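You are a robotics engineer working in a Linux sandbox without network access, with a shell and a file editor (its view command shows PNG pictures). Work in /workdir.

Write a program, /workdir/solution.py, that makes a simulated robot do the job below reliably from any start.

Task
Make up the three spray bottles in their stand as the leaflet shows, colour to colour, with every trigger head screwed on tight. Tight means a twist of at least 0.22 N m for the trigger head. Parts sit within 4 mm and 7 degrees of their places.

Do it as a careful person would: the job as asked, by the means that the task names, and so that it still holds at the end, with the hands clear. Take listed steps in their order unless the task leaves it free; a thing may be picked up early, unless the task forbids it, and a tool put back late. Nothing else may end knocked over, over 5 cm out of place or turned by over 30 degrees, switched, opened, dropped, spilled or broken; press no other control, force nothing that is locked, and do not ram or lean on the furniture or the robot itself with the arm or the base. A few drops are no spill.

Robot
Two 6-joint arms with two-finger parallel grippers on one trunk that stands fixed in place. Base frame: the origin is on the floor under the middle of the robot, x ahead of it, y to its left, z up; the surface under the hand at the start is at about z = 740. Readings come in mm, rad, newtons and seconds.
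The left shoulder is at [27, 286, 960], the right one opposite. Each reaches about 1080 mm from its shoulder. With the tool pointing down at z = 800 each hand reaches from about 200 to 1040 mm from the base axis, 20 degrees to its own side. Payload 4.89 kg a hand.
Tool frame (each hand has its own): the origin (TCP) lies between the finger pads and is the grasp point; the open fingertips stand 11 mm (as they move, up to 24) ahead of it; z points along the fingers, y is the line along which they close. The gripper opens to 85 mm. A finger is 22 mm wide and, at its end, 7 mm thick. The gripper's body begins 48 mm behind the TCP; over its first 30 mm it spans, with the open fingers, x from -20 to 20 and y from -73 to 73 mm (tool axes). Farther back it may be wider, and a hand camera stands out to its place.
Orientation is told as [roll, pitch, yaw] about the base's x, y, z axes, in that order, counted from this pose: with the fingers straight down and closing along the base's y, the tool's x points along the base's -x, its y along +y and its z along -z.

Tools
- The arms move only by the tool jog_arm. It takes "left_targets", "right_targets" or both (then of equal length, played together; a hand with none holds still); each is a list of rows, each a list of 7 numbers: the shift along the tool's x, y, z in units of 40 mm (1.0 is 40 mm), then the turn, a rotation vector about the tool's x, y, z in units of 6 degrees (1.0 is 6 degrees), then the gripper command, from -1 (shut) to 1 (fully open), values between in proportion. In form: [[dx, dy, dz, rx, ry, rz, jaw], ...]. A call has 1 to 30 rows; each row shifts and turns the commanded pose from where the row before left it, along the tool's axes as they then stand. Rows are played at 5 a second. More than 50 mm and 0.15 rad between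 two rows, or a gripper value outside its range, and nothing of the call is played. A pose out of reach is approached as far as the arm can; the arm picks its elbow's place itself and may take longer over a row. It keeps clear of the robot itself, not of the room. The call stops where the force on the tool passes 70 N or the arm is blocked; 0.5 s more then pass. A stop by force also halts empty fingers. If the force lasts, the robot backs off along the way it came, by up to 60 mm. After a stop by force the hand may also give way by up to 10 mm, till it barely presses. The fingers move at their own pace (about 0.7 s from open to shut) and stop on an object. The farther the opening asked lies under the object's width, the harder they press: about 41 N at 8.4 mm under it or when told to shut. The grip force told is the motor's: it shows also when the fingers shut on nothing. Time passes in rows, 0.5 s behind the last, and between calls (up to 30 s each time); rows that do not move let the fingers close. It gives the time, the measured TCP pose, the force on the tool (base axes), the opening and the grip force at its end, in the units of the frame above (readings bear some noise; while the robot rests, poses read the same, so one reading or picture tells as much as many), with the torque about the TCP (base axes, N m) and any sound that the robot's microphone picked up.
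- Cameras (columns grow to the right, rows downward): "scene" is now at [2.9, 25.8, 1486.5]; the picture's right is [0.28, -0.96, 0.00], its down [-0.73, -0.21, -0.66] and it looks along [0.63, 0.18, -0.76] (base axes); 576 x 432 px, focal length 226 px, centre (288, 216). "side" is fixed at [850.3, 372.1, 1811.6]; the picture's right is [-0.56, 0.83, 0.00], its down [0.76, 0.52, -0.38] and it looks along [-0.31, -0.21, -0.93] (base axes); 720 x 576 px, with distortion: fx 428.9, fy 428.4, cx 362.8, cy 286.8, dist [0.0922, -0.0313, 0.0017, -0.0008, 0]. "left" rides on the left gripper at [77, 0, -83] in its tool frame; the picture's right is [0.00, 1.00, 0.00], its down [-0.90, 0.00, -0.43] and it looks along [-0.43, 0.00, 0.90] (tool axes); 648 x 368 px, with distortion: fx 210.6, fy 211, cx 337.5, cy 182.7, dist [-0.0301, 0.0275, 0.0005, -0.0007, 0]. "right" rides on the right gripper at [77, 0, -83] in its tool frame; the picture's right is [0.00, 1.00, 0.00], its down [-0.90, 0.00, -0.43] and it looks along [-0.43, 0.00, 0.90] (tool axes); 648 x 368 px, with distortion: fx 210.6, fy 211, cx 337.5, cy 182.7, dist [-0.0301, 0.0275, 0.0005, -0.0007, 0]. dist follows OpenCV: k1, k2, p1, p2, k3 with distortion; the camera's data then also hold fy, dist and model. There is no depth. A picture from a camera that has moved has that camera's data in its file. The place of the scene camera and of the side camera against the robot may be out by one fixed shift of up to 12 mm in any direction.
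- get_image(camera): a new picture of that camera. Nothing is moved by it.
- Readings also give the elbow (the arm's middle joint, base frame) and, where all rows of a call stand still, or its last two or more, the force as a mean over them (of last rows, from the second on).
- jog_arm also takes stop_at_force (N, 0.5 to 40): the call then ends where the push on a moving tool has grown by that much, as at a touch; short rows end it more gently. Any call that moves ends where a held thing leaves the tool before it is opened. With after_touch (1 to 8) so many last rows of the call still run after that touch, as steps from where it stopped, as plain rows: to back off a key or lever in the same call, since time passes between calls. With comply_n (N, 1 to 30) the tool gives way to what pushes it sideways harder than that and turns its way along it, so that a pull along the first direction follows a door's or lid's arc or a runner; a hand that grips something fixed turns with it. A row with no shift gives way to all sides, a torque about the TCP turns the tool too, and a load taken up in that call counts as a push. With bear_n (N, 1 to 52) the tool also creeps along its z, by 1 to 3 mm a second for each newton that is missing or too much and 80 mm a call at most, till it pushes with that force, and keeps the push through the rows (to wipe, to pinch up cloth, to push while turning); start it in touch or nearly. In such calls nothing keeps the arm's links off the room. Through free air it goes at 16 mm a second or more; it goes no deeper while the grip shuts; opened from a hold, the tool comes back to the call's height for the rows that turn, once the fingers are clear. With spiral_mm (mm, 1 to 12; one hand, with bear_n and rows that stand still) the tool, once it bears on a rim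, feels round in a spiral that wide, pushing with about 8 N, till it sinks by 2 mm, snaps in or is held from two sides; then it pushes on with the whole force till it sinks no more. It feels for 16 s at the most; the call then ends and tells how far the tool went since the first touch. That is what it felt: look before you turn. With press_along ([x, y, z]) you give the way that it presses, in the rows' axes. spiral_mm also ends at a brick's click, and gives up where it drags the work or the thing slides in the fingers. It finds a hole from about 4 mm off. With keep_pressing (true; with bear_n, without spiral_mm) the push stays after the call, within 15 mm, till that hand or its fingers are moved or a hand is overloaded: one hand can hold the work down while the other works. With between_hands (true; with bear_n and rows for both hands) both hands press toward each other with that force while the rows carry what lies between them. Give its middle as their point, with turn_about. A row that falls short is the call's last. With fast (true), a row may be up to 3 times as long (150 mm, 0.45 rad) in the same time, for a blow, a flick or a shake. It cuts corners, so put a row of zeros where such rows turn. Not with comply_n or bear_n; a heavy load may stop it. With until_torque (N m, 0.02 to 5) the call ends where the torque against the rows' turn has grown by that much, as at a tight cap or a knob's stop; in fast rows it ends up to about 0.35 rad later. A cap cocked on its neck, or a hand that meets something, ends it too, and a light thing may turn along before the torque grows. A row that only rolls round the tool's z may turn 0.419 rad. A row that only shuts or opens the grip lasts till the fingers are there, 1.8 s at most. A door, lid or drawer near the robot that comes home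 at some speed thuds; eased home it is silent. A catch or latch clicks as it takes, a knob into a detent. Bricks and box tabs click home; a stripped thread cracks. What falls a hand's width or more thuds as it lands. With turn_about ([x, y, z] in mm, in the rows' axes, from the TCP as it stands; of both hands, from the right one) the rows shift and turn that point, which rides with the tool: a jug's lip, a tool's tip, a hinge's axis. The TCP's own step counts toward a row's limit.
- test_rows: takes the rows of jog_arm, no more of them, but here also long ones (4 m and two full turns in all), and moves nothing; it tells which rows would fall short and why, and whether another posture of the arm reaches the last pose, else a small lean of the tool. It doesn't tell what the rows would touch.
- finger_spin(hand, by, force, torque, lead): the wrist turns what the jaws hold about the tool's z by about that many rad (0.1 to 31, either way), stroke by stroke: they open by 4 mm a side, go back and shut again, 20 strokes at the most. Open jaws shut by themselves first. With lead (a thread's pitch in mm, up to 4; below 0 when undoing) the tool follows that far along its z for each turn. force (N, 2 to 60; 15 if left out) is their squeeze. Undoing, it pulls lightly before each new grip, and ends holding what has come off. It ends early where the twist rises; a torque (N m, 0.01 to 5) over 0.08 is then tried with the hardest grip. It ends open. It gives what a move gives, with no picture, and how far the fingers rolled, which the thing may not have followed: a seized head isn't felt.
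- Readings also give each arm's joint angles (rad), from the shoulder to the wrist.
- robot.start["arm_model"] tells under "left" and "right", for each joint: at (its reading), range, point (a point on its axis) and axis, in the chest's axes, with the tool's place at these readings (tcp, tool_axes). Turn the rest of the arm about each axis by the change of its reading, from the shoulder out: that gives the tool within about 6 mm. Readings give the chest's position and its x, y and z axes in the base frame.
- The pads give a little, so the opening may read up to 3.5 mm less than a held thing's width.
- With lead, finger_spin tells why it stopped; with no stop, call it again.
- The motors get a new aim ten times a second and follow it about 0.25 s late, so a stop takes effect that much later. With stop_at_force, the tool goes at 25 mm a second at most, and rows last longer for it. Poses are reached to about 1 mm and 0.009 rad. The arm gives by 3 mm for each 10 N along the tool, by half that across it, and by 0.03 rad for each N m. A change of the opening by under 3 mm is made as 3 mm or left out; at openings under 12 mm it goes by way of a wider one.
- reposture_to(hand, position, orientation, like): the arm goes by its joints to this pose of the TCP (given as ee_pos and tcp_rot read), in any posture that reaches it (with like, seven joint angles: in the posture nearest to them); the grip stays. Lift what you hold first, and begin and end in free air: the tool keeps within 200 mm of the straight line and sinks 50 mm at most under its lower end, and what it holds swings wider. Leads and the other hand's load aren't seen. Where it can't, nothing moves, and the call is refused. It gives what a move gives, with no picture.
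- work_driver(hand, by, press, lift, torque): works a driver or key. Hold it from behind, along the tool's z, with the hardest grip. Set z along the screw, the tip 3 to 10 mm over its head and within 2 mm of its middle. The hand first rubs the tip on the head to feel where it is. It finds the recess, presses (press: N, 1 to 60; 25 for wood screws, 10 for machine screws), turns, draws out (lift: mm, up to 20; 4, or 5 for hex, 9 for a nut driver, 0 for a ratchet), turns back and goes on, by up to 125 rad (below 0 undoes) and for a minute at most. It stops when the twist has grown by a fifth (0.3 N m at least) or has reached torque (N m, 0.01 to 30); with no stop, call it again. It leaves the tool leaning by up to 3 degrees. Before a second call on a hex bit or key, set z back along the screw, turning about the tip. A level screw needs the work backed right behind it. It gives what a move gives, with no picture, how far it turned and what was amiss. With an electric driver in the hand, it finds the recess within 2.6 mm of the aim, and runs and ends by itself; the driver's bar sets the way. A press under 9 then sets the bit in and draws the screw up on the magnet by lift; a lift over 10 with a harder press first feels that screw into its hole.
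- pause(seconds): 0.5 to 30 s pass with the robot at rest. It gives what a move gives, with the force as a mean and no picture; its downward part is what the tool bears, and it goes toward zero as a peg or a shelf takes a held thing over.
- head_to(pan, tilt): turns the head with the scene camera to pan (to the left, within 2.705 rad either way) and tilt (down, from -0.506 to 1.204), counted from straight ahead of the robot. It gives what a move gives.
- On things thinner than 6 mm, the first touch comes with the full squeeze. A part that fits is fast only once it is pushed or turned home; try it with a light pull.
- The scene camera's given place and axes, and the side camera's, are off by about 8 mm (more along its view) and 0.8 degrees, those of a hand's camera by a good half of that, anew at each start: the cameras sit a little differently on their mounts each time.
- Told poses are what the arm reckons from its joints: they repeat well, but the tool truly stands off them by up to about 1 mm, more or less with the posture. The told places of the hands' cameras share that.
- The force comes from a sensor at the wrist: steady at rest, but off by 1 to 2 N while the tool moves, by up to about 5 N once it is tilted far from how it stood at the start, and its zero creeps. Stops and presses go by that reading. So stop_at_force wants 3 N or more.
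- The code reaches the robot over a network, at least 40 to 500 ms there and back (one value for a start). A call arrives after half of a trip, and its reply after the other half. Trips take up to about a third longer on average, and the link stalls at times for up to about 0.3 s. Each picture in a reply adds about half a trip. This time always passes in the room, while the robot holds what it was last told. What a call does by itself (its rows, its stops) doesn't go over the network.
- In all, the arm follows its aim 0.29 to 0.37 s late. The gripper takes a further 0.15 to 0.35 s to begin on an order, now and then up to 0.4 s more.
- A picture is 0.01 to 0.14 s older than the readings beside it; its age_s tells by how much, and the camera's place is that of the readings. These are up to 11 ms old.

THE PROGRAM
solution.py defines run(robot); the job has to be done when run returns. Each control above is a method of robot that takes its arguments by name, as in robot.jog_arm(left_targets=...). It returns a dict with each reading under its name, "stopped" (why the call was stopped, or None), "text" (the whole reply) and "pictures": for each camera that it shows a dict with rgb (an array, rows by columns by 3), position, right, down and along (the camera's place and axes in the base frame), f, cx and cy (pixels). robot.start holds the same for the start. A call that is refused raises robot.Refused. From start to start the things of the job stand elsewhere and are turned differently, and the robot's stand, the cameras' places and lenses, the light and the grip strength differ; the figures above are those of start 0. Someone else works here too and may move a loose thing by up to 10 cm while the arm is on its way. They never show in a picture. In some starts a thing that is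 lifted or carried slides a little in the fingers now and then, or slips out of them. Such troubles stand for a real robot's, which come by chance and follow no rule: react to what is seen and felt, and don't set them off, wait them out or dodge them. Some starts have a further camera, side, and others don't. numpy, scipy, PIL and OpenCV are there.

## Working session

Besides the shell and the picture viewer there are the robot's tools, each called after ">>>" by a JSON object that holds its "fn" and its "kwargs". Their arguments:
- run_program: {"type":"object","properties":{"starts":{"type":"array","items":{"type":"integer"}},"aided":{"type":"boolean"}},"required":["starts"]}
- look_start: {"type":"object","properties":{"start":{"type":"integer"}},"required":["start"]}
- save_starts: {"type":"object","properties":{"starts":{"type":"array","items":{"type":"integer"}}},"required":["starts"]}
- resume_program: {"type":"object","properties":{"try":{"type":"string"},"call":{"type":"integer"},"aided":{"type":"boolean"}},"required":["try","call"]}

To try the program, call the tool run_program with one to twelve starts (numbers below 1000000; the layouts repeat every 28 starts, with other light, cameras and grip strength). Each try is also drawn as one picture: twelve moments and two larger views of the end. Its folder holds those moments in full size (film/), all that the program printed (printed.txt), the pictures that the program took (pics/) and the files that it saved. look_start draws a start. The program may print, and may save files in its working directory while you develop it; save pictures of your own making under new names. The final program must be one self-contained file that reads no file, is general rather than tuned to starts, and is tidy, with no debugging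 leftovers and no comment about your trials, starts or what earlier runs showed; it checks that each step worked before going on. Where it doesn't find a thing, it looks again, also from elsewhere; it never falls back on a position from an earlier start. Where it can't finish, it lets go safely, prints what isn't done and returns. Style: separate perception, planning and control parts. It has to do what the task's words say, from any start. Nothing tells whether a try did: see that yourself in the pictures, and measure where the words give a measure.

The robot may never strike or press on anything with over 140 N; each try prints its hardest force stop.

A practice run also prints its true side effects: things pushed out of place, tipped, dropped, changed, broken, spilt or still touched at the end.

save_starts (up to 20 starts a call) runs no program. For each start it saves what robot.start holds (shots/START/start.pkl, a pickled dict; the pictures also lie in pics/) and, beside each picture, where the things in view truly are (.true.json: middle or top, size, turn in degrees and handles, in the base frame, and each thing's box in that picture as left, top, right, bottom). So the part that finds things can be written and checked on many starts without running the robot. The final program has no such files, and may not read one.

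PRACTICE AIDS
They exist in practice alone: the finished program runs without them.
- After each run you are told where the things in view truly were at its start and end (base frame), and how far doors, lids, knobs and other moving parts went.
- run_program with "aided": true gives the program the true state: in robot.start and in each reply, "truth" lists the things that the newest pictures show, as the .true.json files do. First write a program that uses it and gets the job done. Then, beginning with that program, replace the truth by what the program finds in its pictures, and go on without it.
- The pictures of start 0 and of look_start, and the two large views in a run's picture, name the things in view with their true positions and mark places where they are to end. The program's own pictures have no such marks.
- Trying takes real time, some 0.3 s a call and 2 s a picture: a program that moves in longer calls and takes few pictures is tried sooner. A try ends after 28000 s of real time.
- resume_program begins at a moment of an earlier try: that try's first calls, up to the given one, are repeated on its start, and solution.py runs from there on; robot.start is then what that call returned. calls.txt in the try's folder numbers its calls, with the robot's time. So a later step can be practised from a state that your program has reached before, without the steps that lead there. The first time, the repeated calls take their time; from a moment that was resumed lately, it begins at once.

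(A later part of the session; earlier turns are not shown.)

```bash
cd /workdir/dev && sed -n 1,420p p3_perception.py
```

```text
# ======================================================================================
# Perception
# ======================================================================================

class Camera:
    """A hand camera: its lens, its colour balance, and how it really sits on its mount."""

    def __init__(self, picture):
        self.size = picture["rgb"].shape[1::-1]
        self.lens = np.array([[picture["f"], 0, picture["cx"] - 0.5], [0, picture["fy"], picture["cy"] - 0.5], [0, 0, 1]])
        self.maps = cv2.initUndistortRectifyMap(self.lens, np.array(picture["dist"], float), None, self.lens,
                                                self.size, cv2.CV_32FC1)
        self.field = cv2.remap(np.ones(self.size[::-1], np.float32), *self.maps, cv2.INTER_LINEAR) > 0.99
        self.mount = None
        self.correction = np.eye(4)
        self.gain = np.ones(3, np.float32)

    def rays(self, pixels):
        return np.c_[pixels, np.ones(len(pixels))] @ np.linalg.inv(self.lens).T

    def calibrate(self, views):
        """Finds the mount's error from features that the views share, and balances the colours."""
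        sift, matcher = cv2.SIFT_create(1200, contrastThreshold=0.02), cv2.BFMatcher()
        features = []
        for view in views:
            points, marks = sift.detectAndCompute(view.grey, view.clear.astype(np.uint8))
            features.append((unit(self.rays(np.array([point.pt for point in points]) - 0.25)), marks))
        pairs = [(i, j, *features[i][0][best.queryIdx], *features[j][0][best.trainIdx])
                 for i, j in itertools.combinations(range(len(views)), 2) if gap(views[i].told, views[j].told)[0] > 60
                 for best, second in matcher.knnMatch(features[i][1], features[j][1], k=2)
                 if best.distance < 0.75 * second.distance]
        pairs, told = np.array(pairs), np.array([view.told for view in views])

        def misses(error, pairs):
            poses = told @ shift(*error[:3]) @ turn(*error[3:] / 20)
            first, second = poses[pairs[:, 0].astype(int)], poses[pairs[:, 1].astype(int)]
            a = np.einsum("nij,nj->ni", first[:, :3, :3], pairs[:, 2:5])
            b = np.einsum("nij,nj->ni", second[:, :3, :3], pairs[:, 5:])
            line = unit(second[:, :3, 3] - first[:, :3, 3])
            across_a, across_b = np.cross(line, a), np.cross(line, b)
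            return self.lens[0, 0] * (across_a * b).sum(1) / np.sqrt((across_a ** 2 + across_b ** 2).sum(1))

        error = np.zeros(6)
        for gate, scale in (8, 1.5), (2, 0.4), (1, 0.25):
            kept = pairs[np.abs(misses(error, pairs)) < gate]
            error = least_squares(lambda e: np.r_[misses(e, kept), 0.02 * e], error, loss="cauchy", f_scale=scale).x
        self.correction = shift(*error[:3]) @ turn(*error[3:] / 20)
        self.mount = np.mean([inverse(view.tool) @ view.told for view in views], axis=0)

        pixels = np.vstack([view.raw[view.clear][::17] for view in views]).astype(np.float32) + 1
        level = pixels.mean(1)
        pale = pixels[(np.ptp(pixels, axis=1) < 0.22 * level) & (level > np.median(level)) & (pixels.max(1) < 245)]
        tint = np.median(pale / pale.mean(1, keepdims=True), axis=0)
        self.gain = 1 / (tint * np.percentile(level, 90))


class View:
    """A picture without distortion, with the pose of its camera and of the tool."""

    def __init__(self, camera, picture, tool, opening):
        self.camera, self.tool = camera, tool
        self.raw = cv2.remap(picture["rgb"], *camera.maps, cv2.INTER_CUBIC)
        self.grey = cv2.cvtColor(self.raw, cv2.COLOR_RGB2GRAY)
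        axes = np.column_stack([picture["right"], picture["down"], picture["along"]])
        self.told = shift(*picture["position"])
        self.told[:3, :3] = Rotation.from_matrix(axes).as_matrix()
        self.opening = round(opening)
        self.settle()

    def settle(self):
        """Takes over the camera's calibration."""
        if self.camera.mount is not None:
            self.tool = self.told @ inverse(self.camera.mount)
        self.pose = self.told @ self.camera.correction
        self.eye = self.pose[:3, 3]
        self.matrix = self.camera.lens @ inverse(self.pose)[:3]
        self.rgb = self.raw.astype(np.float32) * self.camera.gain
        self.maps = {}
        border = 12 if self.camera.mount is None else 2
        self.clear = self.camera.field & ~self.cover(gripper_shape(self.opening), self.tool, border)
        self.framed = np.pad(self.clear, 1)

    def hide(self, shape, pose):
        """Leaves out what a held thing covers."""
        self.clear = self.clear & ~self.cover(shape, pose, 3)
        self.framed, self.maps = np.pad(self.clear, 1), {}

    def project(self, points):
        """Pixels of points, and their depths."""
        image = points @ self.matrix[:, :3].T + self.matrix[:, 3]
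        return image[..., :2] / np.maximum(image[..., 2:], 1.0), image[..., 2]

    def cover(self, shape, pose, border):
        """The pixels that a thing covers."""
        mask = np.zeros(self.grey.shape, np.uint8)
        pixels = np.clip(self.project(apply(pose, shape.vertices))[0], -3000, 3000)
        for piece in np.split(np.round(pixels).astype(np.int32), shape.starts[1:-1]):
            cv2.fillConvexPoly(mask, cv2.convexHull(piece), 1)
        return cv2.dilate(mask, cv2.getStructuringElement(cv2.MORPH_ELLIPSE, (2 * border + 1,) * 2)) > 0

    def shows(self, pixels):
        """Whether these pixels lie in the picture and clear of the gripper."""
        columns, rows = np.moveaxis(np.round(np.clip(pixels, -1, self.camera.size)).astype(int), -1, 0)
        return self.framed[rows + 1, columns + 1]

    def likeness(self, colour):
        """How much each pixel is of this colour, from 0 to 1."""
        if colour == "edge":
            smooth = np.log(cv2.GaussianBlur(self.rgb, (0, 0), 0.8) + 0.05)
            steep = np.hypot(cv2.Sobel(smooth, -1, 1, 0), cv2.Sobel(smooth, -1, 0, 1)).max(2) > 0.3
            return cv2.dilate(steep.astype(np.float32), np.ones((3, 3)))
        if colour not in self.maps:
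            red, green, blue = np.moveaxis(np.log(cv2.GaussianBlur(self.rgb, (0, 0), 0.6) + 0.05), -1, 0)
            top, bottom = np.maximum.reduce([red, green, blue]), np.minimum.reduce([red, green, blue])
            measure, low, high = {
                "red": (red - np.maximum(green, blue) - np.abs(green - blue), 0.15, 0.55),
                "green": (green - (red + blue) / 2 - np.maximum(np.abs(red - blue) - 0.5, 0), 0.21, 0.43),
                "blue": (np.minimum(blue - (red + green) / 2, 2.5 * (blue - green)), 0.3, 0.65),
                "yellow": (np.minimum(np.minimum(red, green) - blue, 1.6 - 2 * np.abs(red - green - 0.15)), 0.4, 0.9),
                "white": (bottom - np.maximum(top - bottom - 0.1, 0), -1.1, 0.3),
                "black": (-top, 0.7, 1.5)}[colour]
            self.maps[colour] = np.clip((measure - low) / (high - low), 0, 1).astype(np.float32)
        return self.maps[colour]

    def flattened(self, colour, plane, size):
        """A colour's weighted likeness, and the weight, laid on a plane: 4 x 3, from cells to space."""
        if (colour, "weighted") not in self.maps:
            rays = self.camera.rays(np.indices(self.camera.size).reshape(2, -1).T) @ self.pose[:3, :3].T
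            weight = np.clip(-unit(rays)[:, 2], 0, 1).reshape(self.camera.size).T ** 2 * self.clear
            self.maps[colour, "weighted"] = np.dstack([self.likeness(colour) * weight, weight]).astype(np.float32)
        return cv2.warpPerspective(self.maps[colour, "weighted"], self.matrix @ plane, size,
                                   flags=cv2.INTER_LINEAR | cv2.WARP_INVERSE_MAP)


def sample(image, pixels):
    """The image at these places between its pixels; they come as rows by columns by 2."""
    return cv2.remap(image, pixels.astype(np.float32), None, cv2.INTER_LINEAR, borderMode=cv2.BORDER_REPLICATE)


def contour(shape, pose, view, spacing=2.0):
    """The borders of a thing's colours in a view: points in space, pixels, outward normals, colours."""
    corners = apply(pose, shape.vertices)
    pixels, depths = view.project(corners)
    low, high = pixels.min(0) - 2, pixels.max(0) + 2
    if depths.min() < 15 or (high < 0).any() or (low > view.camera.size).any():
        return None
    zoom = min(4.0, 400 / (high - low).max())
    canvas = np.zeros(((high - low) * zoom + 2).astype(int)[::-1], np.uint8)
    codes = np.unique(shape.colours, return_inverse=True)[1] + 1
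    sides = []
    for piece in np.argsort(-np.linalg.norm(apply(pose, shape.middles) - view.eye, axis=1)):
        if shape.colours[piece]:
            first, last = shape.starts[piece:piece + 2]
            hull = cv2.convexHull(pixels[first:last].astype(np.float32), returnPoints=False)[:, 0] + first
            cv2.fillConvexPoly(canvas, ((pixels[hull] - low) * zoom * 16).astype(np.int32), int(codes[piece]), shift=4)
            sides.append(np.stack([hull, np.roll(hull, -1), np.full(len(hull), piece)], 1))
    start, end, pieces = np.vstack(sides).T
    runs = pixels[end] - pixels[start]
    lengths = np.cumsum(np.linalg.norm(runs, axis=1))
    stations = np.interp(np.arange(0.5, lengths[-1], spacing), np.r_[0, lengths], np.arange(len(lengths) + 1))
    side, share = stations.astype(int), stations[:, None] % 1
    points = corners[start[side]] * (1 - share) + corners[end[side]] * share
    spots, normals = view.project(points)[0], unit(runs[side, ::-1] * (1, -1))

    def painted(offset):
        columns, rows = np.round((spots + offset * normals - low) * zoom).astype(int).T
        return canvas[rows, columns] == codes[pieces[side]]

    seen = painted(-0.8) & ~painted(0.8) & ~painted(1.6) & view.shows(spots)
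    return (points[seen], spots[seen], normals[seen], shape.colours[pieces[side]][seen]) if seen.sum() > 7 else None


def find_edges(view, spots, normals, colours, reach):
    """For each contour point, how far along its normal the fitting edge lies, and how well it fits."""
    steps = np.arange(-2 * reach - 4, 2 * reach + 5) / 2
    lines = spots[:, None] + steps[None, :, None] * normals[:, None]
    rgb = sample(view.rgb, lines)
    change = np.linalg.norm(rgb[:, 5:-1] - rgb[:, 1:-5], axis=2)
    before, peak, after = change[:, :-2], change[:, 1:-1], change[:, 2:]
    match = np.zeros_like(peak)
    for colour in set(colours):
        likeness = sample(view.likeness(colour), lines[colours == colour])
        inner, outer = np.maximum(likeness[:, :-8], likeness[:, 2:-6]), likeness[:, 8:]
        if colour == "white":
            match[colours == colour] = np.clip(4 * inner - 1, 0, 1) * np.where(inner > outer, 0.7, 0.45)
        else:
            match[colours == colour] = np.clip(2 * (inner - outer), 0, 1)
    quality = match * np.clip(peak / 0.15, 0, 1) * (peak >= before) * (peak > after)
    best = (quality * np.exp(-0.5 * (steps[4:-4] / reach) ** 2) * peak ** 0.25).argmax(1)
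    rows = np.arange(len(best))
    before, peak, after = before[rows, best], peak[rows, best], after[rows, best]
    offsets = steps[4:-4][best] + 0.25 * np.clip((after - before) / np.maximum(2 * peak - before - after, 1e-6), -1, 1)
    return offsets, quality[rows, best] * view.shows(spots + offsets[:, None] * normals)


FREE = (30, 30, 30, 20, 20, 20)


def fit(shape, guess, views, play=FREE, reaches=(6, 4, 3, 2, 2, 2), axes=np.eye(3), pivot=None):
    """Moves a shape till its contours lie on the edges in the views. Gives the pose and how well it fits.

    The play tells how far it may shift along the axes (mm) and turn about them (degrees).
    """
    pose, moved = guess, np.zeros(6)
    centre = apply(guess, shape.middle) if pivot is None else np.array(pivot, float)
    stiffness = 1 / np.array(play, float) ** 2
    for reach in reaches:
        normal, pull, marks = np.diag(stiffness), -stiffness * moved, []
        for view in views:
            seen = contour(shape, pose, view, spacing=max(2.0, reach * 0.7))
            if seen is None:
                continue
            points, spots, normals, colours = seen
            offsets, quality = find_edges(view, spots, normals, colours, reach)
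            slopes = normals @ view.matrix[:2, :3] - np.outer((normals * spots).sum(1), view.matrix[2, :3])
            slopes /= view.project(points)[1][:, None]
            rates = np.c_[slopes @ axes, np.cross(points - centre, slopes) @ axes * DEG]
            weights = quality / (1 + (offsets / (reach * 0.45)) ** 2) * min(1.0, 50 / len(spots)) * 4 / reach ** 2
            normal, pull = normal + (rates.T * weights) @ rates, pull + (rates.T * weights) @ offsets
            marks.append((np.mean(quality * np.exp(-0.5 * (offsets / 0.8) ** 2)), len(spots)))
        if not marks:
            return guess, 0.0
        step = np.linalg.solve(normal, pull) * (1.3 if reach > 2 else 1.0)
        pose = shift(*(centre + axes @ step[:3])) @ turn(*(axes @ step[3:])) @ shift(*-centre) @ pose
        centre, moved = centre + axes @ step[:3], moved + step
    marks, counts = np.array(marks).T
    return pose, np.average(marks, weights=counts * (marks + 0.2))


def nearest_views(views, point, count):
    """The views that show this point best."""
    def remoteness(view):
        pixel, depth = view.project(np.asarray(point))
        return np.linalg.norm(view.eye - point) ** 2 / max(depth, 1) + 1e4 * (depth < 20 or not view.shows(pixel))
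    return sorted(views, key=remoteness)[:count]


class Volume:
    """A lattice over a part of the table: for each point, how much the views show one colour there."""

    STEP, LAYER = 3.0, 6.0

    def __init__(self, views, low, high):
        self.views, self.low = views, np.array(low, float)
        self.size = tuple(((np.array(high) - low) / self.STEP).astype(int))
        self.layers = {}

    def layer(self, colour, level):
        if (colour, level) not in self.layers:
            plane = np.array([[self.STEP, 0, self.low[0]], [0, self.STEP, self.low[1]],
                              [0, 0, TABLE + level * self.LAYER], [0, 0, 1]])
            total = np.zeros(self.size[::-1] + (2,), np.float32)
            for view in self.views:
                total += view.flattened(colour, plane, self.size)
            self.layers[colour, level] = total[..., 0] / (total[..., 1] + 0.05)
        return self.layers[colour, level]

    def mean(self, colour, points):
        """The mean over a set of points, for each place on the table that the set can be shifted to."""
        total = np.zeros(self.size[::-1], np.float32)
        for x, y, level in np.round((points - TABLE * UP) / (self.STEP, self.STEP, self.LAYER)).astype(int):
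            (width, height), layer = self.size, self.layer(colour, level)
            total[max(-y, 0):height - max(y, 0), max(-x, 0):width - max(x, 0)] += \
                layer[max(y, 0):height - max(-y, 0), max(x, 0):width - max(-x, 0)]
        return total / len(points)

    def search(self, part, count=6):
        """Poses of a part, the likeliest first: its colour shows within it, and not round it."""
        inside, around = part.template()
        found = []
        for rest in part.rests():
            shell = apply(rest, around)
            scores = self.mean(part.colour, apply(rest, inside)) - self.mean(part.colour, shell[shell[:, 2] > TABLE - 3])
            rows, columns = np.nonzero((scores == cv2.dilate(scores, np.ones((11, 11)))) & (scores > 0.4 * scores.max()))
            for index in np.argsort(-scores[rows, columns])[:count]:
                place = self.low + self.STEP * np.array([columns[index], rows[index]])
                found.append((scores[rows[index], columns[index]], shift(*place) @ rest))
        return [pose for _, pose in sorted(found, key=lambda entry: -entry[0])]


def resting(shape, tilt, yaws, height=4.0):
    """Poses of a thing that rests over the origin with this tilt, at each of the yaws."""
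    middle = apply(tilt, shape.middle)
    rest = shift(-middle[0], -middle[1], TABLE + height - apply(tilt, shape.vertices)[:, 2].min()) @ tilt
    return [turn(z=yaw) @ rest for yaw in yaws]


def stereo(first, second):
    """Points on the edges that two neighbouring views share, and for each the vector by which it may be off."""
    lens, size = first.camera.lens, first.camera.size
    span = np.linalg.norm(second.eye - first.eye)
    across = (second.eye - first.eye) / span
    down = unit(np.cross(first.pose[:3, 2], across))
    axes = np.column_stack([across, down, np.cross(across, down)])
    corners = first.camera.rays(block((0, size[0]), (0, size[1]), (0,))[:, :2]) @ first.pose[:3, :3].T @ axes
    corners = np.clip(corners[:, :2] / np.maximum(corners[:, 2:], 0.1), -1.5, 1.5) * lens[0, 0]
    low, high = corners.min(0) - (100, 0), corners.max(0)
    flat = np.array([[lens[0, 0], 0, -low[0]], [0, lens[0, 0], -low[1]], [0, 0, 1]])
    left, right = (cv2.warpPerspective(
        np.dstack([cv2.GaussianBlur(view.rgb, (0, 0), 0.7) * 160, view.clear]).astype(np.float32),
        lens @ view.pose[:3, :3].T @ axes @ np.linalg.inv(flat), tuple((high - low).astype(int)),
        flags=cv2.INTER_LINEAR | cv2.WARP_INVERSE_MAP) for view in (first, second))
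    matcher = cv2.StereoSGBM_create(4, 96, 5, P1=600, P2=3000, disp12MaxDiff=1, preFilterCap=31, uniquenessRatio=12,
                                    speckleWindowSize=40, speckleRange=1)
    offsets = matcher.compute(*(np.clip(image[..., :3], 0, 255).astype(np.uint8) for image in (left, right))) / 16
    slopes = cv2.Sobel(left[..., :3], -1, 1, 0) / 8
    steepness = np.abs(slopes).max(2)
    strongest = cv2.dilate(np.maximum(steepness, np.abs(cv2.Sobel(left[..., :3], -1, 0, 1)).max(2) / 8), np.ones((15, 15)))
    ridge = (steepness >= cv2.dilate(steepness, np.ones((1, 3)))) & (steepness > np.maximum(3, 0.33 * strongest))
    rows, columns = np.nonzero(ridge & (offsets > 6))
    patches = np.c_[columns, rows][:, None] + block(range(-2, 3), range(-1, 2), (0,))[:, :2]
    patches, offsets = patches[:30000], offsets[rows, columns][:30000]
    seen, slopes = sample(left, patches), sample(slopes, patches)
    energy = (slopes ** 2).sum((1, 2))
    for _ in range(3):
        other = sample(right, patches - offsets[:, None, None] * (1, 0))
        differences = (other - seen)[..., :3]
        differences -= differences.mean(1, keepdims=True)
        offsets = offsets + np.clip((differences * slopes).sum((1, 2)) / energy * 1.3, -0.5, 0.5)
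    doubt = np.sqrt((differences ** 2).sum((1, 2)) / energy)
    good = (doubt < 0.5) & (np.minimum(seen, other)[..., 3].min(1) > 0.99)
    depths = lens[0, 0] * span / offsets[good]
    rays = np.c_[patches[good].mean(1), np.ones(good.sum())] @ np.linalg.inv(flat).T @ axes.T
    return first.eye + rays * depths[:, None], rays * (depths / offsets[good] * (0.15 + doubt[good]))[:, None]


def relief(triplets):
    """Points on what stands on the table, each seen by two pairs of views or more, with their error vectors."""
    clouds = []
    for first, second in (pair for triplet in triplets for pair in itertools.combinations(triplet, 2)):
        points, errors = stereo(first, second)
        doubts, heights = np.linalg.norm(errors, axis=1), points[:, 2] - TABLE
        kept = (heights > 2 + 1.3 * doubts) & (heights < 300) & (doubts < 16) & (points[:, 0] > TABLE_EDGE)
        clouds.append(np.c_[points, errors][kept])
    found = np.vstack(clouds)
    support = sum(cKDTree(cloud[:, :3]).query(found[:, :3], k=[2], distance_upper_bound=5)[0][:, 0] < 5 for cloud in clouds)
    return thinned(found[support > 1], 2.5)


def read_marks(pose, views):
    """The stand's pose with the marked side as its front, the colours from left to right, and how sure that is."""
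    readings = []
    for front in (pose, pose @ turn(z=180)):
        scores = np.zeros((3, 3))
        for pocket, x in enumerate(POCKETS):
            mark = apply(front, block(x + np.arange(-18, 19, 6), (-28,), (23, 26, 29)))
            wall = apply(front, block((x - 33, x + 33), (-28,), (23, 29)))
            total, weights = np.zeros(3), 1e-6
            for view in views:
                spots, beside = view.project(mark)[0], view.project(wall)[0]
                sight = view.eye - mark.mean(0)
                height = -unit(sight) @ front[:3, 1] * 20 * view.camera.lens[0, 0] / np.linalg.norm(sight)
                if height > 2 and view.shows(np.vstack([spots, beside])).all():
                    weight = (height / 5) ** 2 * sample(view.likeness("black"), beside[None]).mean() ** 2
                    levels = np.log(np.median(sample(view.rgb, spots[None])[0], axis=0)[[0, 2, 1]] + 0.02)
                    total += weight * np.clip((1.5 * (levels - levels.mean()) - 0.35) / 0.2, -1, 1)
                    weights += weight
            scores[pocket] = total / max(weights, 1.0)
        for order in itertools.permutations(range(3)):
            as_in_leaflet = 1.5 * (order == (0, 1, 2))
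            readings.append((scores[range(3), order].sum() + as_in_leaflet, front, [COLOURS[i] for i in order]))
    readings.sort(key=lambda reading: -reading[0])
    return readings[0][1], readings[0][2], readings[0][0] - readings[1][0]


class Part:
    """One of the things of the job. Its pose is None while it isn't known."""

    def __init__(self, kind, colour, shape):
        self.kind, self.colour, self.shape = kind, colour, shape
        self.name = f"{colour} {kind}" if colour in COLOURS else kind
        self.pose = None
        self.seat = None

    @property
    def middle(self):
        return apply(self.pose, self.shape.middle)

    def rests(self):
        """The ways in which it can stand or lie."""
        yaws = np.arange(0, 360, 15)
        ways = {"stand": [(turn(), np.arange(0, 180, 5))],
                "bottle": [(turn(), yaws[:12]), (turn(x=90), yaws), (turn(y=90), yaws)],
                "collar": [(turn(), [0]), (turn(x=90), yaws[:12:2])],
                "tube": [(turn(x=86.4), np.arange(0, 360, 4))],
                "head": [(turn(y=tilt), yaws) for tilt in (0, 94, -94, 180)]}[self.kind]
        return [pose for tilt, angles in ways for pose in resting(self.shape, tilt, angles, 4 * (self.kind != "stand"))]

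    def template(self):
        """Points within its coloured pieces, and points just round them."""
        lattice = np.random.default_rng(0).permutation(self.shape.lattice(self.shape.radius / 40 + 0.6, border=10))
        distances = self.shape.distances(lattice)[:, self.shape.colours == self.colour].min(1)
        labelled = (self.kind == "bottle") & (np.abs(lattice[:, 2] - 63) < 30)
        return lattice[(distances < -0.5) & ~labelled][:90], lattice[np.abs(distances - 7) < 2][:150]


class Scene:
    """What the robot knows of the table: the parts, points on everything else, and bare spots."""

    AREA = (150, -560), (1000, 950)
    GOOD = {"stand": 0.5, "bottle": 0.42, "collar": 0.45, "tube": 0.28, "head": 0.4}
    FAIR = {"stand": 0.3, "bottle": 0.25, "collar": 0.25, "tube": 0.15, "head": 0.22}

    def __init__(self):
        self.stand = Part("stand", "black", STAND)
        self.bottles = {colour: Part("bottle", colour, BOTTLES[colour]) for colour in COLOURS}
        self.heads = {colour: Part("head", colour, HEADS[colour]) for colour in COLOURS}
        self.collars = [Part("collar", "yellow", COLLAR) for _ in COLOURS]
        self.tubes = [Part("tube", "white", TUBE) for _ in COLOURS]
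        self.parts = [self.stand, *self.bottles.values(), *self.heads.values(), *self.collars, *self.tubes]
        self.clutter = np.zeros((0, 6))
        self.spots = np.zeros((0, 3))

    def take_in(self, triplets, area=AREA):
        """Notes what stands on the table, and looks there for all parts that aren't known."""
        views = [triplet[0] for triplet in triplets] if len(triplets) > 1 else triplets[0]
        self.clutter = np.vstack([self.clutter, relief(triplets)])
        self.sift_clutter()
```

```bash
cd /workdir/dev && sed -n 420,560p p3_perception.py
```

```text
        self.sift_clutter()
        volume = Volume(views, *area)
        for part in self.parts:
            if part.pose is None and self.search(part, views, volume):
                self.sift_clutter()

    def apart(self, points, border):
        """Which of these points lie farther than the border from every part."""
        free = np.ones(len(points), bool)
        for part in self.parts:
            if part.pose is not None:
                near = np.flatnonzero(np.linalg.norm(points - part.middle, axis=1) < part.shape.radius + border)
                free[near] &= part.shape.distances(apply(inverse(part.pose), points[near])).min(1) > border
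        return free

    def sift_clutter(self):
        """Drops the points that, within their errors, lie on a part, and the lone ones."""
        for share in (0, 1, -1, 2, -2, 3, -3, 4, -4):
            self.clutter = self.clutter[self.apart(self.clutter[:, :3] + share * self.clutter[:, 3:], 5)]
        points = self.clutter[:, :3]
        self.clutter = self.clutter[cKDTree(points).query_ball_point(points, 10, return_length=True) > 3]

    def find_spots(self, views):
        """Places between the parts where the table shows no edge: x, y and the bare radius."""
        low, size = np.array(self.AREA[0]), tuple(np.subtract(self.AREA[1], self.AREA[0]) // 3)
        plane = np.array([[3, 0, low[0]], [0, 3, low[1]], [0, 0, TABLE + 3], [0, 0, 1]])
        total = sum(view.flattened("edge", plane, size) for view in views)
        bare = ndimage.distance_transform_edt(total[..., 0] < 0.55 * total[..., 1]) * 3
        known = np.vstack([part.middle[:2] for part in self.parts if part.pose is not None])
        sides = ConvexHull(np.vstack([known, known.mean(0) + block((-20, 20), (-20, 20), (0,))[:, :2]])).equations
        rows, columns = np.nonzero(bare[::7, ::7] > 20)
        spots = np.c_[low + 21 * np.c_[columns, rows], bare[7 * rows, 7 * columns]]
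        self.spots = spots[(spots[:, :2] @ sides[:, :2].T + sides[:, 2]).max(1) < spots[:, 2]]

    def flanges(self):
        """Poses of upright tubes under small, lone clusters of points at about a tube's height."""
        tops = self.clutter[np.abs(self.clutter[:, 2] - TABLE - 168) < 18, :3]
        tall = cKDTree(self.clutter[self.clutter[:, 2] > TABLE + 110, :2])
        for _ in range(8):
            if len(tops):
                inner, outer = (tall.query_ball_point(tops[:, :2], radius, return_length=True) for radius in (19, 50))
                cluster = np.linalg.norm(tops[:, :2] - tops[np.argmax(4 * inner - 3 * outer), :2], axis=1) < 30
                yield shift(*np.median(tops[cluster], axis=0) - 160 * UP)
                tops = tops[~cluster]

    def search(self, part, views, volume):
        """Looks for a part anywhere in a volume. Tells whether it is found."""
        return (part.kind == "tube" and self.choose(part, views, self.flanges())) or self.choose(part, views, volume.search(part))

    def choose(self, part, views, guesses):
        """Takes the guess that fits best, if it fits well and no other part is there."""
        places, best = [], (None, self.GOOD[part.kind])
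        for guess in guesses:
            middle = apply(guess, part.shape.middle)
            tries = sum(np.linalg.norm(middle - place) < part.shape.radius / 2 + 15 for place in places)
            if tries < (2 if part.kind in ("stand", "collar") else 6) and len(places) < 42 and self.vacant(part, guess):
                places.append(middle)
                pose, mark = self.match(part, guess, nearest_views(views, middle, 7))
                if mark > best[1] and self.vacant(part, pose):
                    best = pose, mark
        if best[0] is not None:
            sunk = max(TABLE - apply(best[0], part.shape.vertices)[:, 2].min(), 0)
            self.set_pose(part, shift(z=sunk) @ best[0])
        return best[0] is not None

    def vacant(self, part, pose):
        """Whether no other part of its colour is where this one would be."""
        middle = apply(pose, part.shape.middle)[None]
        return all(other.shape.distances(apply(inverse(other.pose), middle)).min() > 17 for other in self.parts
                   if other is not part and other.pose is not None and other.colour == part.colour and not part.seat)

    def set_pose(self, part, pose):
        """Notes where a part is; what sits on it has gone along."""
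        if part.pose is not None:
            for other in self.parts:
                if other.seat is part:
                    self.set_pose(other, pose @ inverse(part.pose) @ other.pose)
        part.pose = pose

    @staticmethod
    def match(part, guess, views):
        if part.kind == "stand":
            return fit(part.shape, guess, views, (30, 30, 1, 0.1, 0.1, 10))
        if part.kind == "tube" and tilt_of(guess) < 10:
            return fit(part.shape, guess, views, (10, 10, 3, 0.4, 0.4, 1), pivot=apply(guess, (0, 0, 160)))
        return fit(part.shape, guess, views)

    def look_closely(self, part, triplet):
        """Refines a part's pose, or finds it nearby, and notes what lies round it. Tells whether it is found."""
        middle = part.middle[:2]
        low = (np.linalg.norm(self.clutter[:, :2] - middle, axis=1) < part.shape.radius + 25) & (self.clutter[:, 2] < TABLE + 25)
        fresh = relief([triplet])
        self.clutter = np.vstack([self.clutter[~low], fresh[np.linalg.norm(fresh[:, :2] - middle, axis=1) < 200]])
        found = self.choose(part, triplet, [part.pose]) or self.search(part, triplet, Volume(triplet, middle - 220, middle + 220))
        self.sift_clutter()
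        return found

    def still_there(self, part, view, earlier):
        """Whether a new view shows a part where the earlier ones did; if so, its pose is refined."""
        pose, mark = fit(part.shape, part.pose, [view], (1.5, 1.5, 0.7, 0.5, 0.5, 2), (8, 6, 4, 3, 2, 2))
        if mark < self.FAIR[part.kind] or np.linalg.norm(apply(pose, part.shape.middle) - part.middle) > 3:
            return False
        return self.choose(part, [*earlier, view], [part.pose]) or True

    def bottle_with_load(self, bottle):
        """The shape of a bottle in the stand, with the collar and the tube's top if it has them."""
        pieces = list(zip(bottle.shape.colours, bottle.shape.pieces))
        for part in self.collars + self.tubes:
            if part.seat is bottle:
                shape = COLLAR if part.kind == "collar" else TUBE_TOP
                pieces += [(part.colour, piece + SEAT_HEIGHTS[part.kind] * UP) for piece in shape.pieces]
        return Shape(*pieces)

    def sight_seat(self, seat, views):
        """Refines the pose of the stand, or of a bottle in it. Tells whether it is where it was."""
        if seat is self.stand:
            pose, mark = fit(STAND, seat.pose, views, (3, 3, 0.5, 0.1, 0.1, 1.5))
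        else:
            pose, mark = fit(self.bottle_with_load(seat), seat.pose, views, (3, 3, 0.7, 0.15, 0.15, 4), pivot=apply(seat.pose, (0, 0, 150)))
        if mark > 0.35:
            self.set_pose(seat, pose)
        return mark > 0.35


def held_pose(part, grasp, view):
    """The tool's pose in the frame of the part that it holds, as a view shows it; None if it shows none."""
    pinch = apply(view.tool, (0, 0, 16))
    expected = view.tool @ inverse(grasp)

    def trial(guess, play):
        return fit(part.shape, guess, [view], play, (8, 6, 4, 3, 2, 2, 2), view.tool[:3, :3], pinch)

    pose, mark = trial(expected, (0.5, 0.5, 0.5, 0.4, 0.7, 1))
    if mark < 0.6:
        slid = max((trial(view.tool @ shift(x, 0, 16 + z) @ turn(y=angle) @ shift(z=-16) @ inverse(grasp), (3, 0.5, 3, 0.7, 5, 5))
                    for x, z in ((0, 0), (0, 6), (-6, 0), (6, 0)) for angle in (0, -10, 10)), key=lambda result: result[1])
        if slid[1] > mark + 0.1:
            pose, mark = slid
    return inverse(pose) @ view.tool if mark > 0.15 else None
```

```bash
cd /workdir/dev && cat p4_planning.py
```

```text
# ======================================================================================
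# Planning
# ======================================================================================

class Kinematics:
    """Closed-form kinematics of one arm, elbow up and with the wrist as at the start."""

    def __init__(self, model, chest):
        joints = [0, 1, 3, 4, 5, 6]
        points = np.array(model["point"])[joints] + chest
        axes = np.array(model["axis"])[joints]
        normal = axes[1]
        self.base = points[0]
        self.limits = np.array(model["range"])[joints] + [0.06, -0.06]
        self.limits[2, 0] = 0.22
        self.limits[4] = 0.3, np.pi - 0.3
        self.upper, self.fore = (np.linalg.norm(np.cross(points[i + 1] - points[i], normal)) for i in (1, 2))
        self.wrist = np.linalg.norm(np.cross(points[4] - points[5], axes[5]))
        self.hand = abs((points[4] - chest - model["tcp"]) @ axes[5])
        self.offset = (points[4] - self.base) @ normal

    def solve(self, poses):
        """Joint angles for tool poses, and how far (rad) they stay inside their limits."""
        along, across = poses[..., :3, 2], poses[..., :3, 1]
        centre = poses[..., :3, 3] - self.hand * along - self.base
        reach = np.sqrt(np.maximum(centre[..., 0] ** 2 + centre[..., 1] ** 2 - self.offset ** 2, 1.0))
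        pan = np.arctan2(centre[..., 1], centre[..., 0]) - np.arctan2(self.offset, reach)
        out, normal = self.plane(pan)
        link = unit(np.cross(along, normal))
        link_out, link_up = (link * out).sum(-1), link[..., 2]
        far, high = reach - self.wrist * link_out, centre[..., 2] - self.wrist * link_up
        cosine = (far ** 2 + high ** 2 - self.upper ** 2 - self.fore ** 2) / (2 * self.upper * self.fore)
        elbow = np.arccos(np.clip(cosine, -1, 1))
        lift = np.arctan2(far, high) - np.arctan2(self.fore * np.sin(elbow), self.upper + self.fore * cosine)
        bend = lift + elbow - np.arctan2(-link_up, link_out)
        swing = np.arccos(np.clip((normal * along).sum(-1), -1, 1))
        level = np.cross(link, along)
        roll = np.arctan2((across * link).sum(-1), (across * level).sum(-1))
        joints = np.stack([pan, lift, elbow, bend, swing, roll], -1)
        slack = np.minimum(joints - self.limits[:, 0], self.limits[:, 1] - joints).min(-1)
        return joints, np.where(reach > 1.0, slack, -1.0)

    @staticmethod
    def plane(pan):
        zero = np.zeros_like(pan)
        return np.stack([np.cos(pan), np.sin(pan), zero], -1), np.stack([-np.sin(pan), np.cos(pan), zero], -1)

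    def forward(self, joints):
        """Tool poses for joint angles, and the elbow and wrist points on the way there."""
        pan, lift, elbow, bend, swing, roll = np.moveaxis(joints, -1, 0)
        out, normal = self.plane(pan)

        def ray(angle):
            return np.sin(angle)[..., None] * out + np.cos(angle)[..., None] * UP

        knee = self.base + self.upper * ray(lift)
        first = knee + self.fore * ray(lift + elbow)
        second = first + self.offset * normal
        link = ray(lift + elbow - bend + np.pi / 2)
        third = second + self.wrist * link
        along = np.cos(swing)[..., None] * normal + np.sin(swing)[..., None] * np.cross(normal, link)
        across = np.cos(roll)[..., None] * np.cross(link, along) + np.sin(roll)[..., None] * link
        poses = np.zeros(pan.shape + (4, 4))
        poses[..., :3, :] = np.stack([np.cross(across, along), across, along, third + self.hand * along], -1)
        poses[..., 3, 3] = 1
        return poses, np.stack([knee, first, second, third], -2)


@functools.cache
def hand_spheres(opening):
    """Spheres that cover the hand, in the tool's frame: x, y, z, radius, and the room that each should have."""
    half, tip = opening / 2, fingertip(opening)
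    finger = [(x, half + 3.5, tip - back, 3.7, 7) for x in (-7.5, 0, 7.5) for back in (3.6, 12, 24)]
    finger += [(x, half + 8.5, tip - back, 5.5, 7) for x in (-2.5, 2.5) for back in (9, 19, 30)]
    finger += [(-9, half + 10, tip - 45, 11, 10), (9, half + 10, tip - 45, 11, 10), (0, half + 22, tip - 48, 13, 10),
               (0, half / 2 + 40, tip / 2 - 66, 16, 12), (0, 54, -86, 19, 15), (0, 12, -90, 30, 15)]
    body = [(0, 0, z, 44, 20) for z in (-120, -155, -190, -225)]
    body += [(84, 0, -97, 30, 20), (50, 0, -110, 22, 20)] + [(-42, y, z, 16, 12) for y in (-8, 8) for z in (-92, -110)]
    return np.vstack([finger, np.array(finger) * (1, -1, 1, 1, 1), body])


def load_spheres(shape, grasp):
    """Points on a held part, in the tool's frame, as spheres without a radius."""
    points = apply(inverse(grasp), shape.skin(12))
    return np.c_[points, np.zeros(len(points)), np.full(len(points), 12)]


def segment_distances(points, start, end):
    run = end - start
    share = np.clip(((points - start) * run).sum(-1, keepdims=True) / (run ** 2).sum(-1, keepdims=True), 0, 1)
    return np.linalg.norm(points - start - share * run, axis=-1)


class Grip:
    """A way to pinch a part across its z axis, with the tool's poses in the part's frame that do it.

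    The tool leans from the axis toward each azimuth, with the pads' lowest corner at the given height.
    From below it is the other way up, and the height is that of the highest corner.
    """

    def __init__(self, height, width, opening, squeeze, azimuths, leans, cost=0.0, deepest=-9, from_below=False):
        self.width, self.opening, self.squeeze = width, opening, squeeze
        poses = []
        for azimuth, lean in itertools.product(azimuths, leans):
            side = -1 if lean < 0 else 1
            corner = max(np.interp(abs(lean), (0, 15, 30, 45, 60, 90), (11, 5, 3, 0, -3, -9)), deepest)
            poses.append(shift(z=height) @ turn(x=180 * from_below) @ turn(z=azimuth) @ shift(side * corner)
                         @ turn(y=180 + lean) @ shift(side * 11, 0, -fingertip(width)))
        self.poses = np.array(poses)
        self.leans = np.round([180 - tilt_of(pose) for pose in poses])
        self.costs = cost + self.leans / 40


ALL_ROUND = range(0, 360, 15)
STEEP = (0, 15, -15, 30, -30)
FLAT = (45, -45, 60, -60, 75, -75)
GRIPS = {
    "bottle": [Grip(142.5, 24.7, 48, 12, ALL_ROUND, STEEP + FLAT),
               Grip(142.5, 24.7, 36, 12, ALL_ROUND, STEEP + FLAT, cost=2),
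               *[Grip(height, width, width + 19, width - 6, azimuths, FLAT[2:], cost=6, from_below=height < 50)
                 for height in (75, 35) for width, azimuths in ((43, (0, 180)), (65, (90, 270)))]],
    "collar": [Grip(-2.8, 42, 56, 33, ALL_ROUND, STEEP + (60,)),
               Grip(-2.8, 42, 49, 33, ALL_ROUND, STEEP + (60,), cost=2)],
    "tube": [Grip(163.8, 10, 20, 4, ALL_ROUND, STEEP),
             Grip(163, 10, 20, 4, ALL_ROUND, FLAT[:4], cost=3, deepest=1)],
    "head": [Grip(34.5, 28, 50, 14, (90, 270), STEEP),
             Grip(34.5, 28, 39, 14, (90, 270), STEEP, cost=2),
             Grip(2.5, 34, 45, 24, (0, 180), (62, -62, 73, -73, 85, -85)),
             Grip(2.5, 34, 41, 24, (0, 180), (62, -62, 73, -73, 85, -85), cost=2),
             Grip(2.5, 34, 42, 24, (-15, 15, 165, 195), (75, -75, 85, -85), cost=2)]}
SEATING_LEAN = {"bottle": 30, "collar": 30, "tube": 60, "head": 0}
LIFTS = {"bottle": 35, "collar": 30, "tube": 55, "head": 40}
HOVERS = {"bottle": 47, "collar": 44, "tube": 172, "head": 40, "table": 28}
STAND_OFF = 80
TRIPLET = np.array([shift(), shift(0, 35, 0), shift(30, 17, 14)])


@dataclasses.dataclass
class Move:
    """How an arm takes a part and where it puts it: on its seat, or on the table if the seat is None."""
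    arm: object
    part: Part
    grip: Grip
    grasp: np.ndarray
    lift: np.ndarray
    target: np.ndarray
    seat: Part
    cost: float
    origin: np.ndarray = None

    @property
    def hover(self):
        return HOVERS[self.part.kind if self.seat else "table"]


class Space:
    """The free space over the table. Whatever isn't a part is taken to be solid down to the table."""

    def __init__(self, scene):
        self.scene, self.clutter, self.columns = scene, None, None

    def obstacles(self, without):
        scene = self.scene
        if scene.clutter is not self.clutter:
            self.clutter = scene.clutter
            tops = self.clutter[np.argsort(-self.clutter[:, 2]), :3]
            tops = tops[np.unique(np.round(tops[:, :2] / 3), axis=0, return_index=True)[1]]
            columns = np.vstack([tops[tops[:, 2] - depth > TABLE] - depth * UP for depth in range(0, 300, 7)])
            self.columns = cKDTree(columns[scene.apart(columns, 5)], balanced_tree=False)
        skins = [apply(part.pose, part.shape.skin(4)) for part in scene.parts if part is not without and part.pose is not None]
        return [self.columns, cKDTree(np.vstack(skins), balanced_tree=False)]

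    @staticmethod
    def distances(obstacles, points, farthest):
        return np.minimum.reduce([tree.query(points, distance_upper_bound=farthest)[0] for tree in obstacles])

    def room(self, obstacles, kinematics, joints, spheres):
        """For each posture and each sphere of hand, load and wrist: its room (mm), and what it should have."""
        poses, links = kinematics.forward(joints)
        elbow, first, second, third = np.moveaxis(links, 1, 0)
        wrist = np.stack([third, second, first, (first + second) / 2, 0.8 * first + 0.2 * elbow, 0.6 * first + 0.4 * elbow], 1)
        centres = np.concatenate([np.einsum("nij,kj->nki", poses[:, :3, :3], spheres[:, :3]) + poses[:, None, :3, 3], wrist], 1)
        radii, wanted = np.r_[spheres[:, 3], 65, 65, 65, 55, 55, 55], np.r_[spheres[:, 4], [25] * 6]
        room = np.empty(centres.shape[:2])
        for small, farthest in (radii < 20, 52), (radii >= 20, 100):
            room[:, small] = self.distances(obstacles, centres[:, small], farthest) - radii[small]
        over_table = centres[..., 2] - TABLE - radii
        room = np.minimum(room, np.where(radii > 15, over_table, 5 * (over_table - 1)))
        base, aside = kinematics.base, second - first
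        hand = np.flatnonzero((spheres[:, 3] > 15) & (spheres[:, 2] > -160))
        bulky = np.flatnonzero(radii[:len(spheres) + 2] > 15)
        for start, end, radius, which in ((elbow, first, 44, hand), (base + aside, elbow + aside, 58, bulky),
                                          (base, base + aside, 66, bulky), (base, base * (1, 1, 0), 85, bulky),
                                          (UP, 1500 * UP, 110, bulky)):
            reach = segment_distances(centres[:, which], start[..., None, :], end[..., None, :])
            room[:, which] = np.minimum(room[:, which], reach - radius - np.minimum(radii[which], 50))
        return np.minimum(room, 30), wanted


class Planner:
    """Chooses grasps, places, viewpoints and routes that keep clear of what the scene holds."""

    def __init__(self, scene, arms):
        self.scene, self.arms, self.space = scene, arms, Space(scene)
        self.shunned = []

    def shun(self, pose):
        """Makes poses like one that didn't work out dearer."""
        self.shunned.append(pose)

    def price(self, obstacles, arm, stations, spheres):
        """What it costs to pass each list of tool poses: nothing with room to spare, infinity if it can't be done."""
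        joints, slack = arm.kinematics.solve(stations)
        slack = np.where(np.ptp(joints[..., 5], axis=1) < 2, slack.min(1), -1)
        costs = np.full(len(stations), np.inf)
        low = stations[..., 2, 3] - 200 * stations[..., 2, 2] < TABLE + 45
        able = np.flatnonzero((slack > 0) & ~low.any(1))
        if len(able):
            room, wanted = self.space.room(obstacles, arm.kinematics, joints[able].reshape(-1, 6), spheres)
            room = room.reshape(len(able), stations.shape[1], -1).min(1)
            crowding = (np.maximum(1 - room / wanted, 0) ** 2).sum(1) + 8 * np.maximum(1 - room.min(1) / 2, 0) ** 2
            costs[able] = np.where(room.min(1) > -2, crowding + 3 * np.maximum(1 - slack[able] / 0.3, 0) ** 2, np.inf)
        for pose in self.shunned:
            near = np.linalg.norm(stations[..., :3, 3] - pose[:3, 3], axis=-1) < 25
            costs += 6 * (near & ((stations[..., :3, :3] * pose[:3, :3]).sum((-1, -2)) > 2.85)).any(1)
        return costs

    def price_handling(self, obstacles, arm, grip, tools, rises):
        """The cost of the open hand's way to each of these tool poses, and of the shut hand's way up."""
        ways = np.array([shift(z=-back) for back in (0, 10, 25, 50, STAND_OFF)])
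        costs = self.price(obstacles, arm, tools[:, None] @ ways, hand_spheres(grip.opening))
        able = np.isfinite(costs)
        steps = np.vstack([np.linspace(a, b, 3) for a, b in zip([np.zeros(3), *rises], rises)])
        raised = np.array([shift(*step) for step in steps]) @ tools[able, None]
        costs[able] += self.price(obstacles, arm, raised, hand_spheres(grip.width)) / 2
        return costs

    def way_out(self, obstacles, part, pose):
        """The shifts that bring a part clear: straight up, or first along its axis from under something."""
        rise, along = LIFTS[part.kind] * UP, pose[:3, 2] * (1, 1, 0)
        ways = [[rise]] + [[6 * UP, 6 * UP + far * along, rise + far * along] for far in (-50, 50, -100, 100)]
        skin = apply(pose, part.shape.skin(6))
        skin = skin[skin[:, 2] > pose[2, 3] + 45] if part.kind == "tube" and tilt_of(pose) < 20 else skin

        def crowding(way):
            steps = np.vstack([np.linspace(a, b, 5)[1:] for a, b in zip([np.zeros(3), *way], way)])
            return (self.space.distances(obstacles, skin + steps[:, None], 4) < 3).sum() + 25 * len(way)

        return np.array(min(ways, key=crowding))

    def moves(self, part, pose, targets, seat):
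        """Ways to bring a part from this pose to each of the targets, the cheapest first."""
        obstacles = self.space.obstacles(part)
        lift, hover = self.way_out(obstacles, part, pose), HOVERS[part.kind if seat else "table"]
        best = {}
        for arm, grip in itertools.product(self.arms, GRIPS[part.kind]):
            usable = np.flatnonzero(grip.leans <= (SEATING_LEAN[part.kind] if seat else 180))
            if not len(usable):
                continue
            picks = grip.costs[usable] + self.price_handling(obstacles, arm, grip, pose @ grip.poses[usable], lift)
            order = np.argsort(picks)
            pairs = [(index, target) for index in order[np.isfinite(picks[order])] for target in range(len(targets))]
            if not pairs or picks.min() > 3 + min((move.cost for move in best.values()), default=np.inf):
                continue
            index, target = np.array(pairs).T
            tools = targets[target] @ grip.poses[usable[index]]
            joints, slack = arm.kinematics.solve(tools)
            travel = np.abs(joints - arm.kinematics.solve(pose @ grip.poses[usable[index]])[0]).sum(1) / 8
            hopeful = np.where((slack > 0) & (tools[:, 2, 2] < 0.05), picks[index] + travel, np.inf)
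            tried = np.argsort(hopeful)[:min(np.isfinite(hopeful).sum(), 600)]
            if len(tried):
                costs = hopeful[tried] + self.price_handling(obstacles, arm, grip, tools[tried], [hover * UP])
                for cost, k in zip(costs, tried):
                    place = tuple(apply(targets[target[k]], part.shape.middle).round(-1))
                    if cost < (best[place].cost if place in best else np.inf):
                        best[place] = Move(arm, part, grip, grip.poses[usable[index[k]]], lift, targets[target[k]], seat, cost)
        return sorted(best.values(), key=lambda move: move.cost)

    def places(self, part, pose, tilt):
        """Poses on bare spots of the table in which a part has room, with this tilt."""
        rests = np.array(resting(part.shape, tilt, range(0, 360, 20), height=0))
        obstacles = self.space.obstacles(part)
        spots = self.scene.spots[self.scene.spots[:, 2] > (42 if part.kind == "bottle" else 32)]
        room = self.space.distances(obstacles, np.c_[spots[:, :2], np.full(len(spots), TABLE + 40)], 130)
        merit = np.minimum(room, 130) + np.minimum(spots[:, 2], 60) - np.linalg.norm(spots[:, :2] - pose[:2, 3], axis=1) / 6
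        chosen = []
        for spot in spots[np.argsort(-merit), :2]:
            if len(chosen) < 14 and all(np.linalg.norm(spot - other) > 60 for other in chosen):
                chosen.append(spot)
        poses = np.array([shift(*spot) @ rest for spot in chosen for rest in rests]).reshape(-1, 4, 4)
        skin = part.shape.skin(12)
        return poses[[self.space.distances(obstacles, apply(place, skin), 15).min() > 14 for place in poses]]

    def next_move(self, part, pose, seat, targets, stops=2):
        """The first move on a part's way to its seat. A part that lies is first stood up, or pulled into the open."""
        upright = tilt_of(pose) < 30
        options = self.moves(part, pose, targets, seat)[:1] if upright or part.kind == "tube" else []
        attitude = shift(*-pose[:3, 3]) @ pose
        for left, tilt in enumerate([turn(), attitude][:min(stops, 1 if upright else 2)]):
            if part.kind != "tube" and not any(option.cost < 12 for option in options):
                for move in self.moves(part, pose, self.places(part, pose, tilt), None)[:6]:
                    onward = self.next_move(part, move.target, seat, targets, left)
                    if onward:
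                        options.append(dataclasses.replace(move, cost=move.cost + onward.cost + 2))
                        break
        return min(options, key=lambda move: move.cost, default=None)

    def viewpoint(self, point, distance, arms, subject=None, toward=UP):
        """An arm and three tool poses from which its camera has a free sight of a point."""
        sight = np.array([-0.30, 0, 0.954])
        poses = np.array([tool_pose(point, yaw, pitch, roll) @ shift(*-((77, 0, -83) + sight * distance * scale))
                          for yaw in range(0, 360, 30) for pitch in (-30, -15, 0, 15, 30) for roll in (-25, 0, 25)
                          for scale in (1, 1.4)])
        lines = np.einsum("nij,j->ni", poses[:, :3, :3], -sight)
        rays = point + lines[:, None] * np.arange(40, distance, 12)[:, None]
        hidden = np.maximum(1 - self.space.distances(self.space.obstacles(subject), rays, 25).min(1) / 25, 0)
        costs = 10 * hidden ** 2 + 8 * (1 - lines @ unit(toward)) + np.tile((0, 3), len(poses) // 2)
        obstacles, options = self.space.obstacles(None), []
        for arm in arms:
            travel = np.abs(arm.kinematics.solve(poses)[0] - arm.kinematics.solve(arm.pose)[0]).sum(1) / 6
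            spheres = hand_spheres(85) + (0, 0, 0, 0, 20)
            total = costs + travel + self.price(obstacles, arm, poses[:, None] @ TRIPLET, spheres)
            options.append((total.min(), arm, poses[total.argmin()] @ TRIPLET))
        cost, arm, triplet = min(options, key=lambda option: option[0])
        return (arm, triplet) if np.isfinite(cost) else None

    def twist_room(self, arm, axis, sense):
        """How many degrees the hand can still turn about an upright axis; a sense of -1 is clockwise from above."""
        angles = np.arange(5, 181, 5)
        poses = np.array([axis @ turn(z=sense * angle) @ inverse(axis) @ arm.pose for angle in angles])
        return 5 * np.argmin(np.r_[arm.kinematics.solve(poses)[1] > 0, False])

    def peek(self, move, hover):
        """A tool pose near the hovering one from which the camera sees past the held part."""
        poses = np.array([shift(z=rise) @ hover @ shift(x, y) for x, y in ((-30, 50), (-30, -50), (0, 40), (0, -40), (0, 0))
                          for rise in (25, 0)])
        spheres = np.vstack([hand_spheres(move.grip.width), load_spheres(move.part.shape, move.grasp)])
        costs = self.price(self.space.obstacles(move.part), move.arm, poses[:, None], spheres)
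        return poses[np.argmin(costs + np.arange(len(poses)) // 4)]

    def route(self, arm, start, goal, spheres, carried=None):
        """Tool poses that lead up, over and down to a goal, with the joints turning evenly; None if there is no room."""
        obstacles, kinematics = self.space.obstacles(carried), arm.kinematics
        lowest = min(start[2, 3], goal[2, 3])
        best = np.inf, None
        for height in lowest + np.array([0, 40, 80, 120, 170, 220, 280, 340, 400]):
            keys = [kinematics.solve(start)[0], self.raised(kinematics, start, height),
                    self.raised(kinematics, goal, height), kinematics.solve(goal)[0]]
            joints = np.vstack([np.linspace(a, b, int((np.abs(b - a) / (1, 1, 1, 2, 2, 4)).max() / 0.012) + 2)
                                for a, b in zip(keys, keys[1:])])
            poses = kinematics.forward(joints)[0]
            room = self.space.room(obstacles, kinematics, joints, spheres)[0]
            way = np.r_[0, np.cumsum(np.linalg.norm(np.diff(poses[:, :3, 3], axis=0), axis=1))][:, None]
            wanted = np.minimum(np.minimum(room[0] + 0.2 * way, room[-1] + 0.2 * (way[-1] - way)), 29)
            lack = np.linalg.norm(np.maximum(wanted - room, 0).max(0) * np.where(room.min(0) < 10, 3, 1))
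            if lack < 0.9 * best[0] and (room > np.minimum(wanted, 4) - 2.5).all():
                best = lack, poses
            if best[0] < 6:
                break
        return None if best[1] is None else self.in_rows(best[1])

    @staticmethod
    def raised(kinematics, pose, height):
        """The joint angles that hold the tool at this height over a pose, drawn in if that is out of reach."""
        inward, rise = unit((kinematics.base - pose[:3, 3]) * (1, 1, 0)), max(height - pose[2, 3], 0)
        poses = np.array([shift(*(share * rise * UP + pull * inward)) @ pose
                          for share in (1, 0.5) for pull in range(0, 2 * int(rise) + 1, 20)] + [pose])
        joints, slack = kinematics.solve(poses)
        alike = np.abs(joints - joints[-1]).max(1) < 2
        return joints[np.argmax(np.r_[(slack > 0)[:-1], True] & alike)]

    @staticmethod
    def in_rows(poses):
        """Fewer poses along the same path, about one row's length apart."""
        steps = [max(np.divide(gap(a, b), (40, 7))) for a, b in zip(poses, poses[1:])]
        lengths = np.r_[0, np.cumsum(steps)]
        stations = np.interp(np.linspace(0, lengths[-1], int(lengths[-1]) + 2)[1:], lengths, np.arange(len(poses)))
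        return [blend(poses[int(k)], poses[min(int(k) + 1, len(poses) - 1)], k % 1) for k in stations]
```

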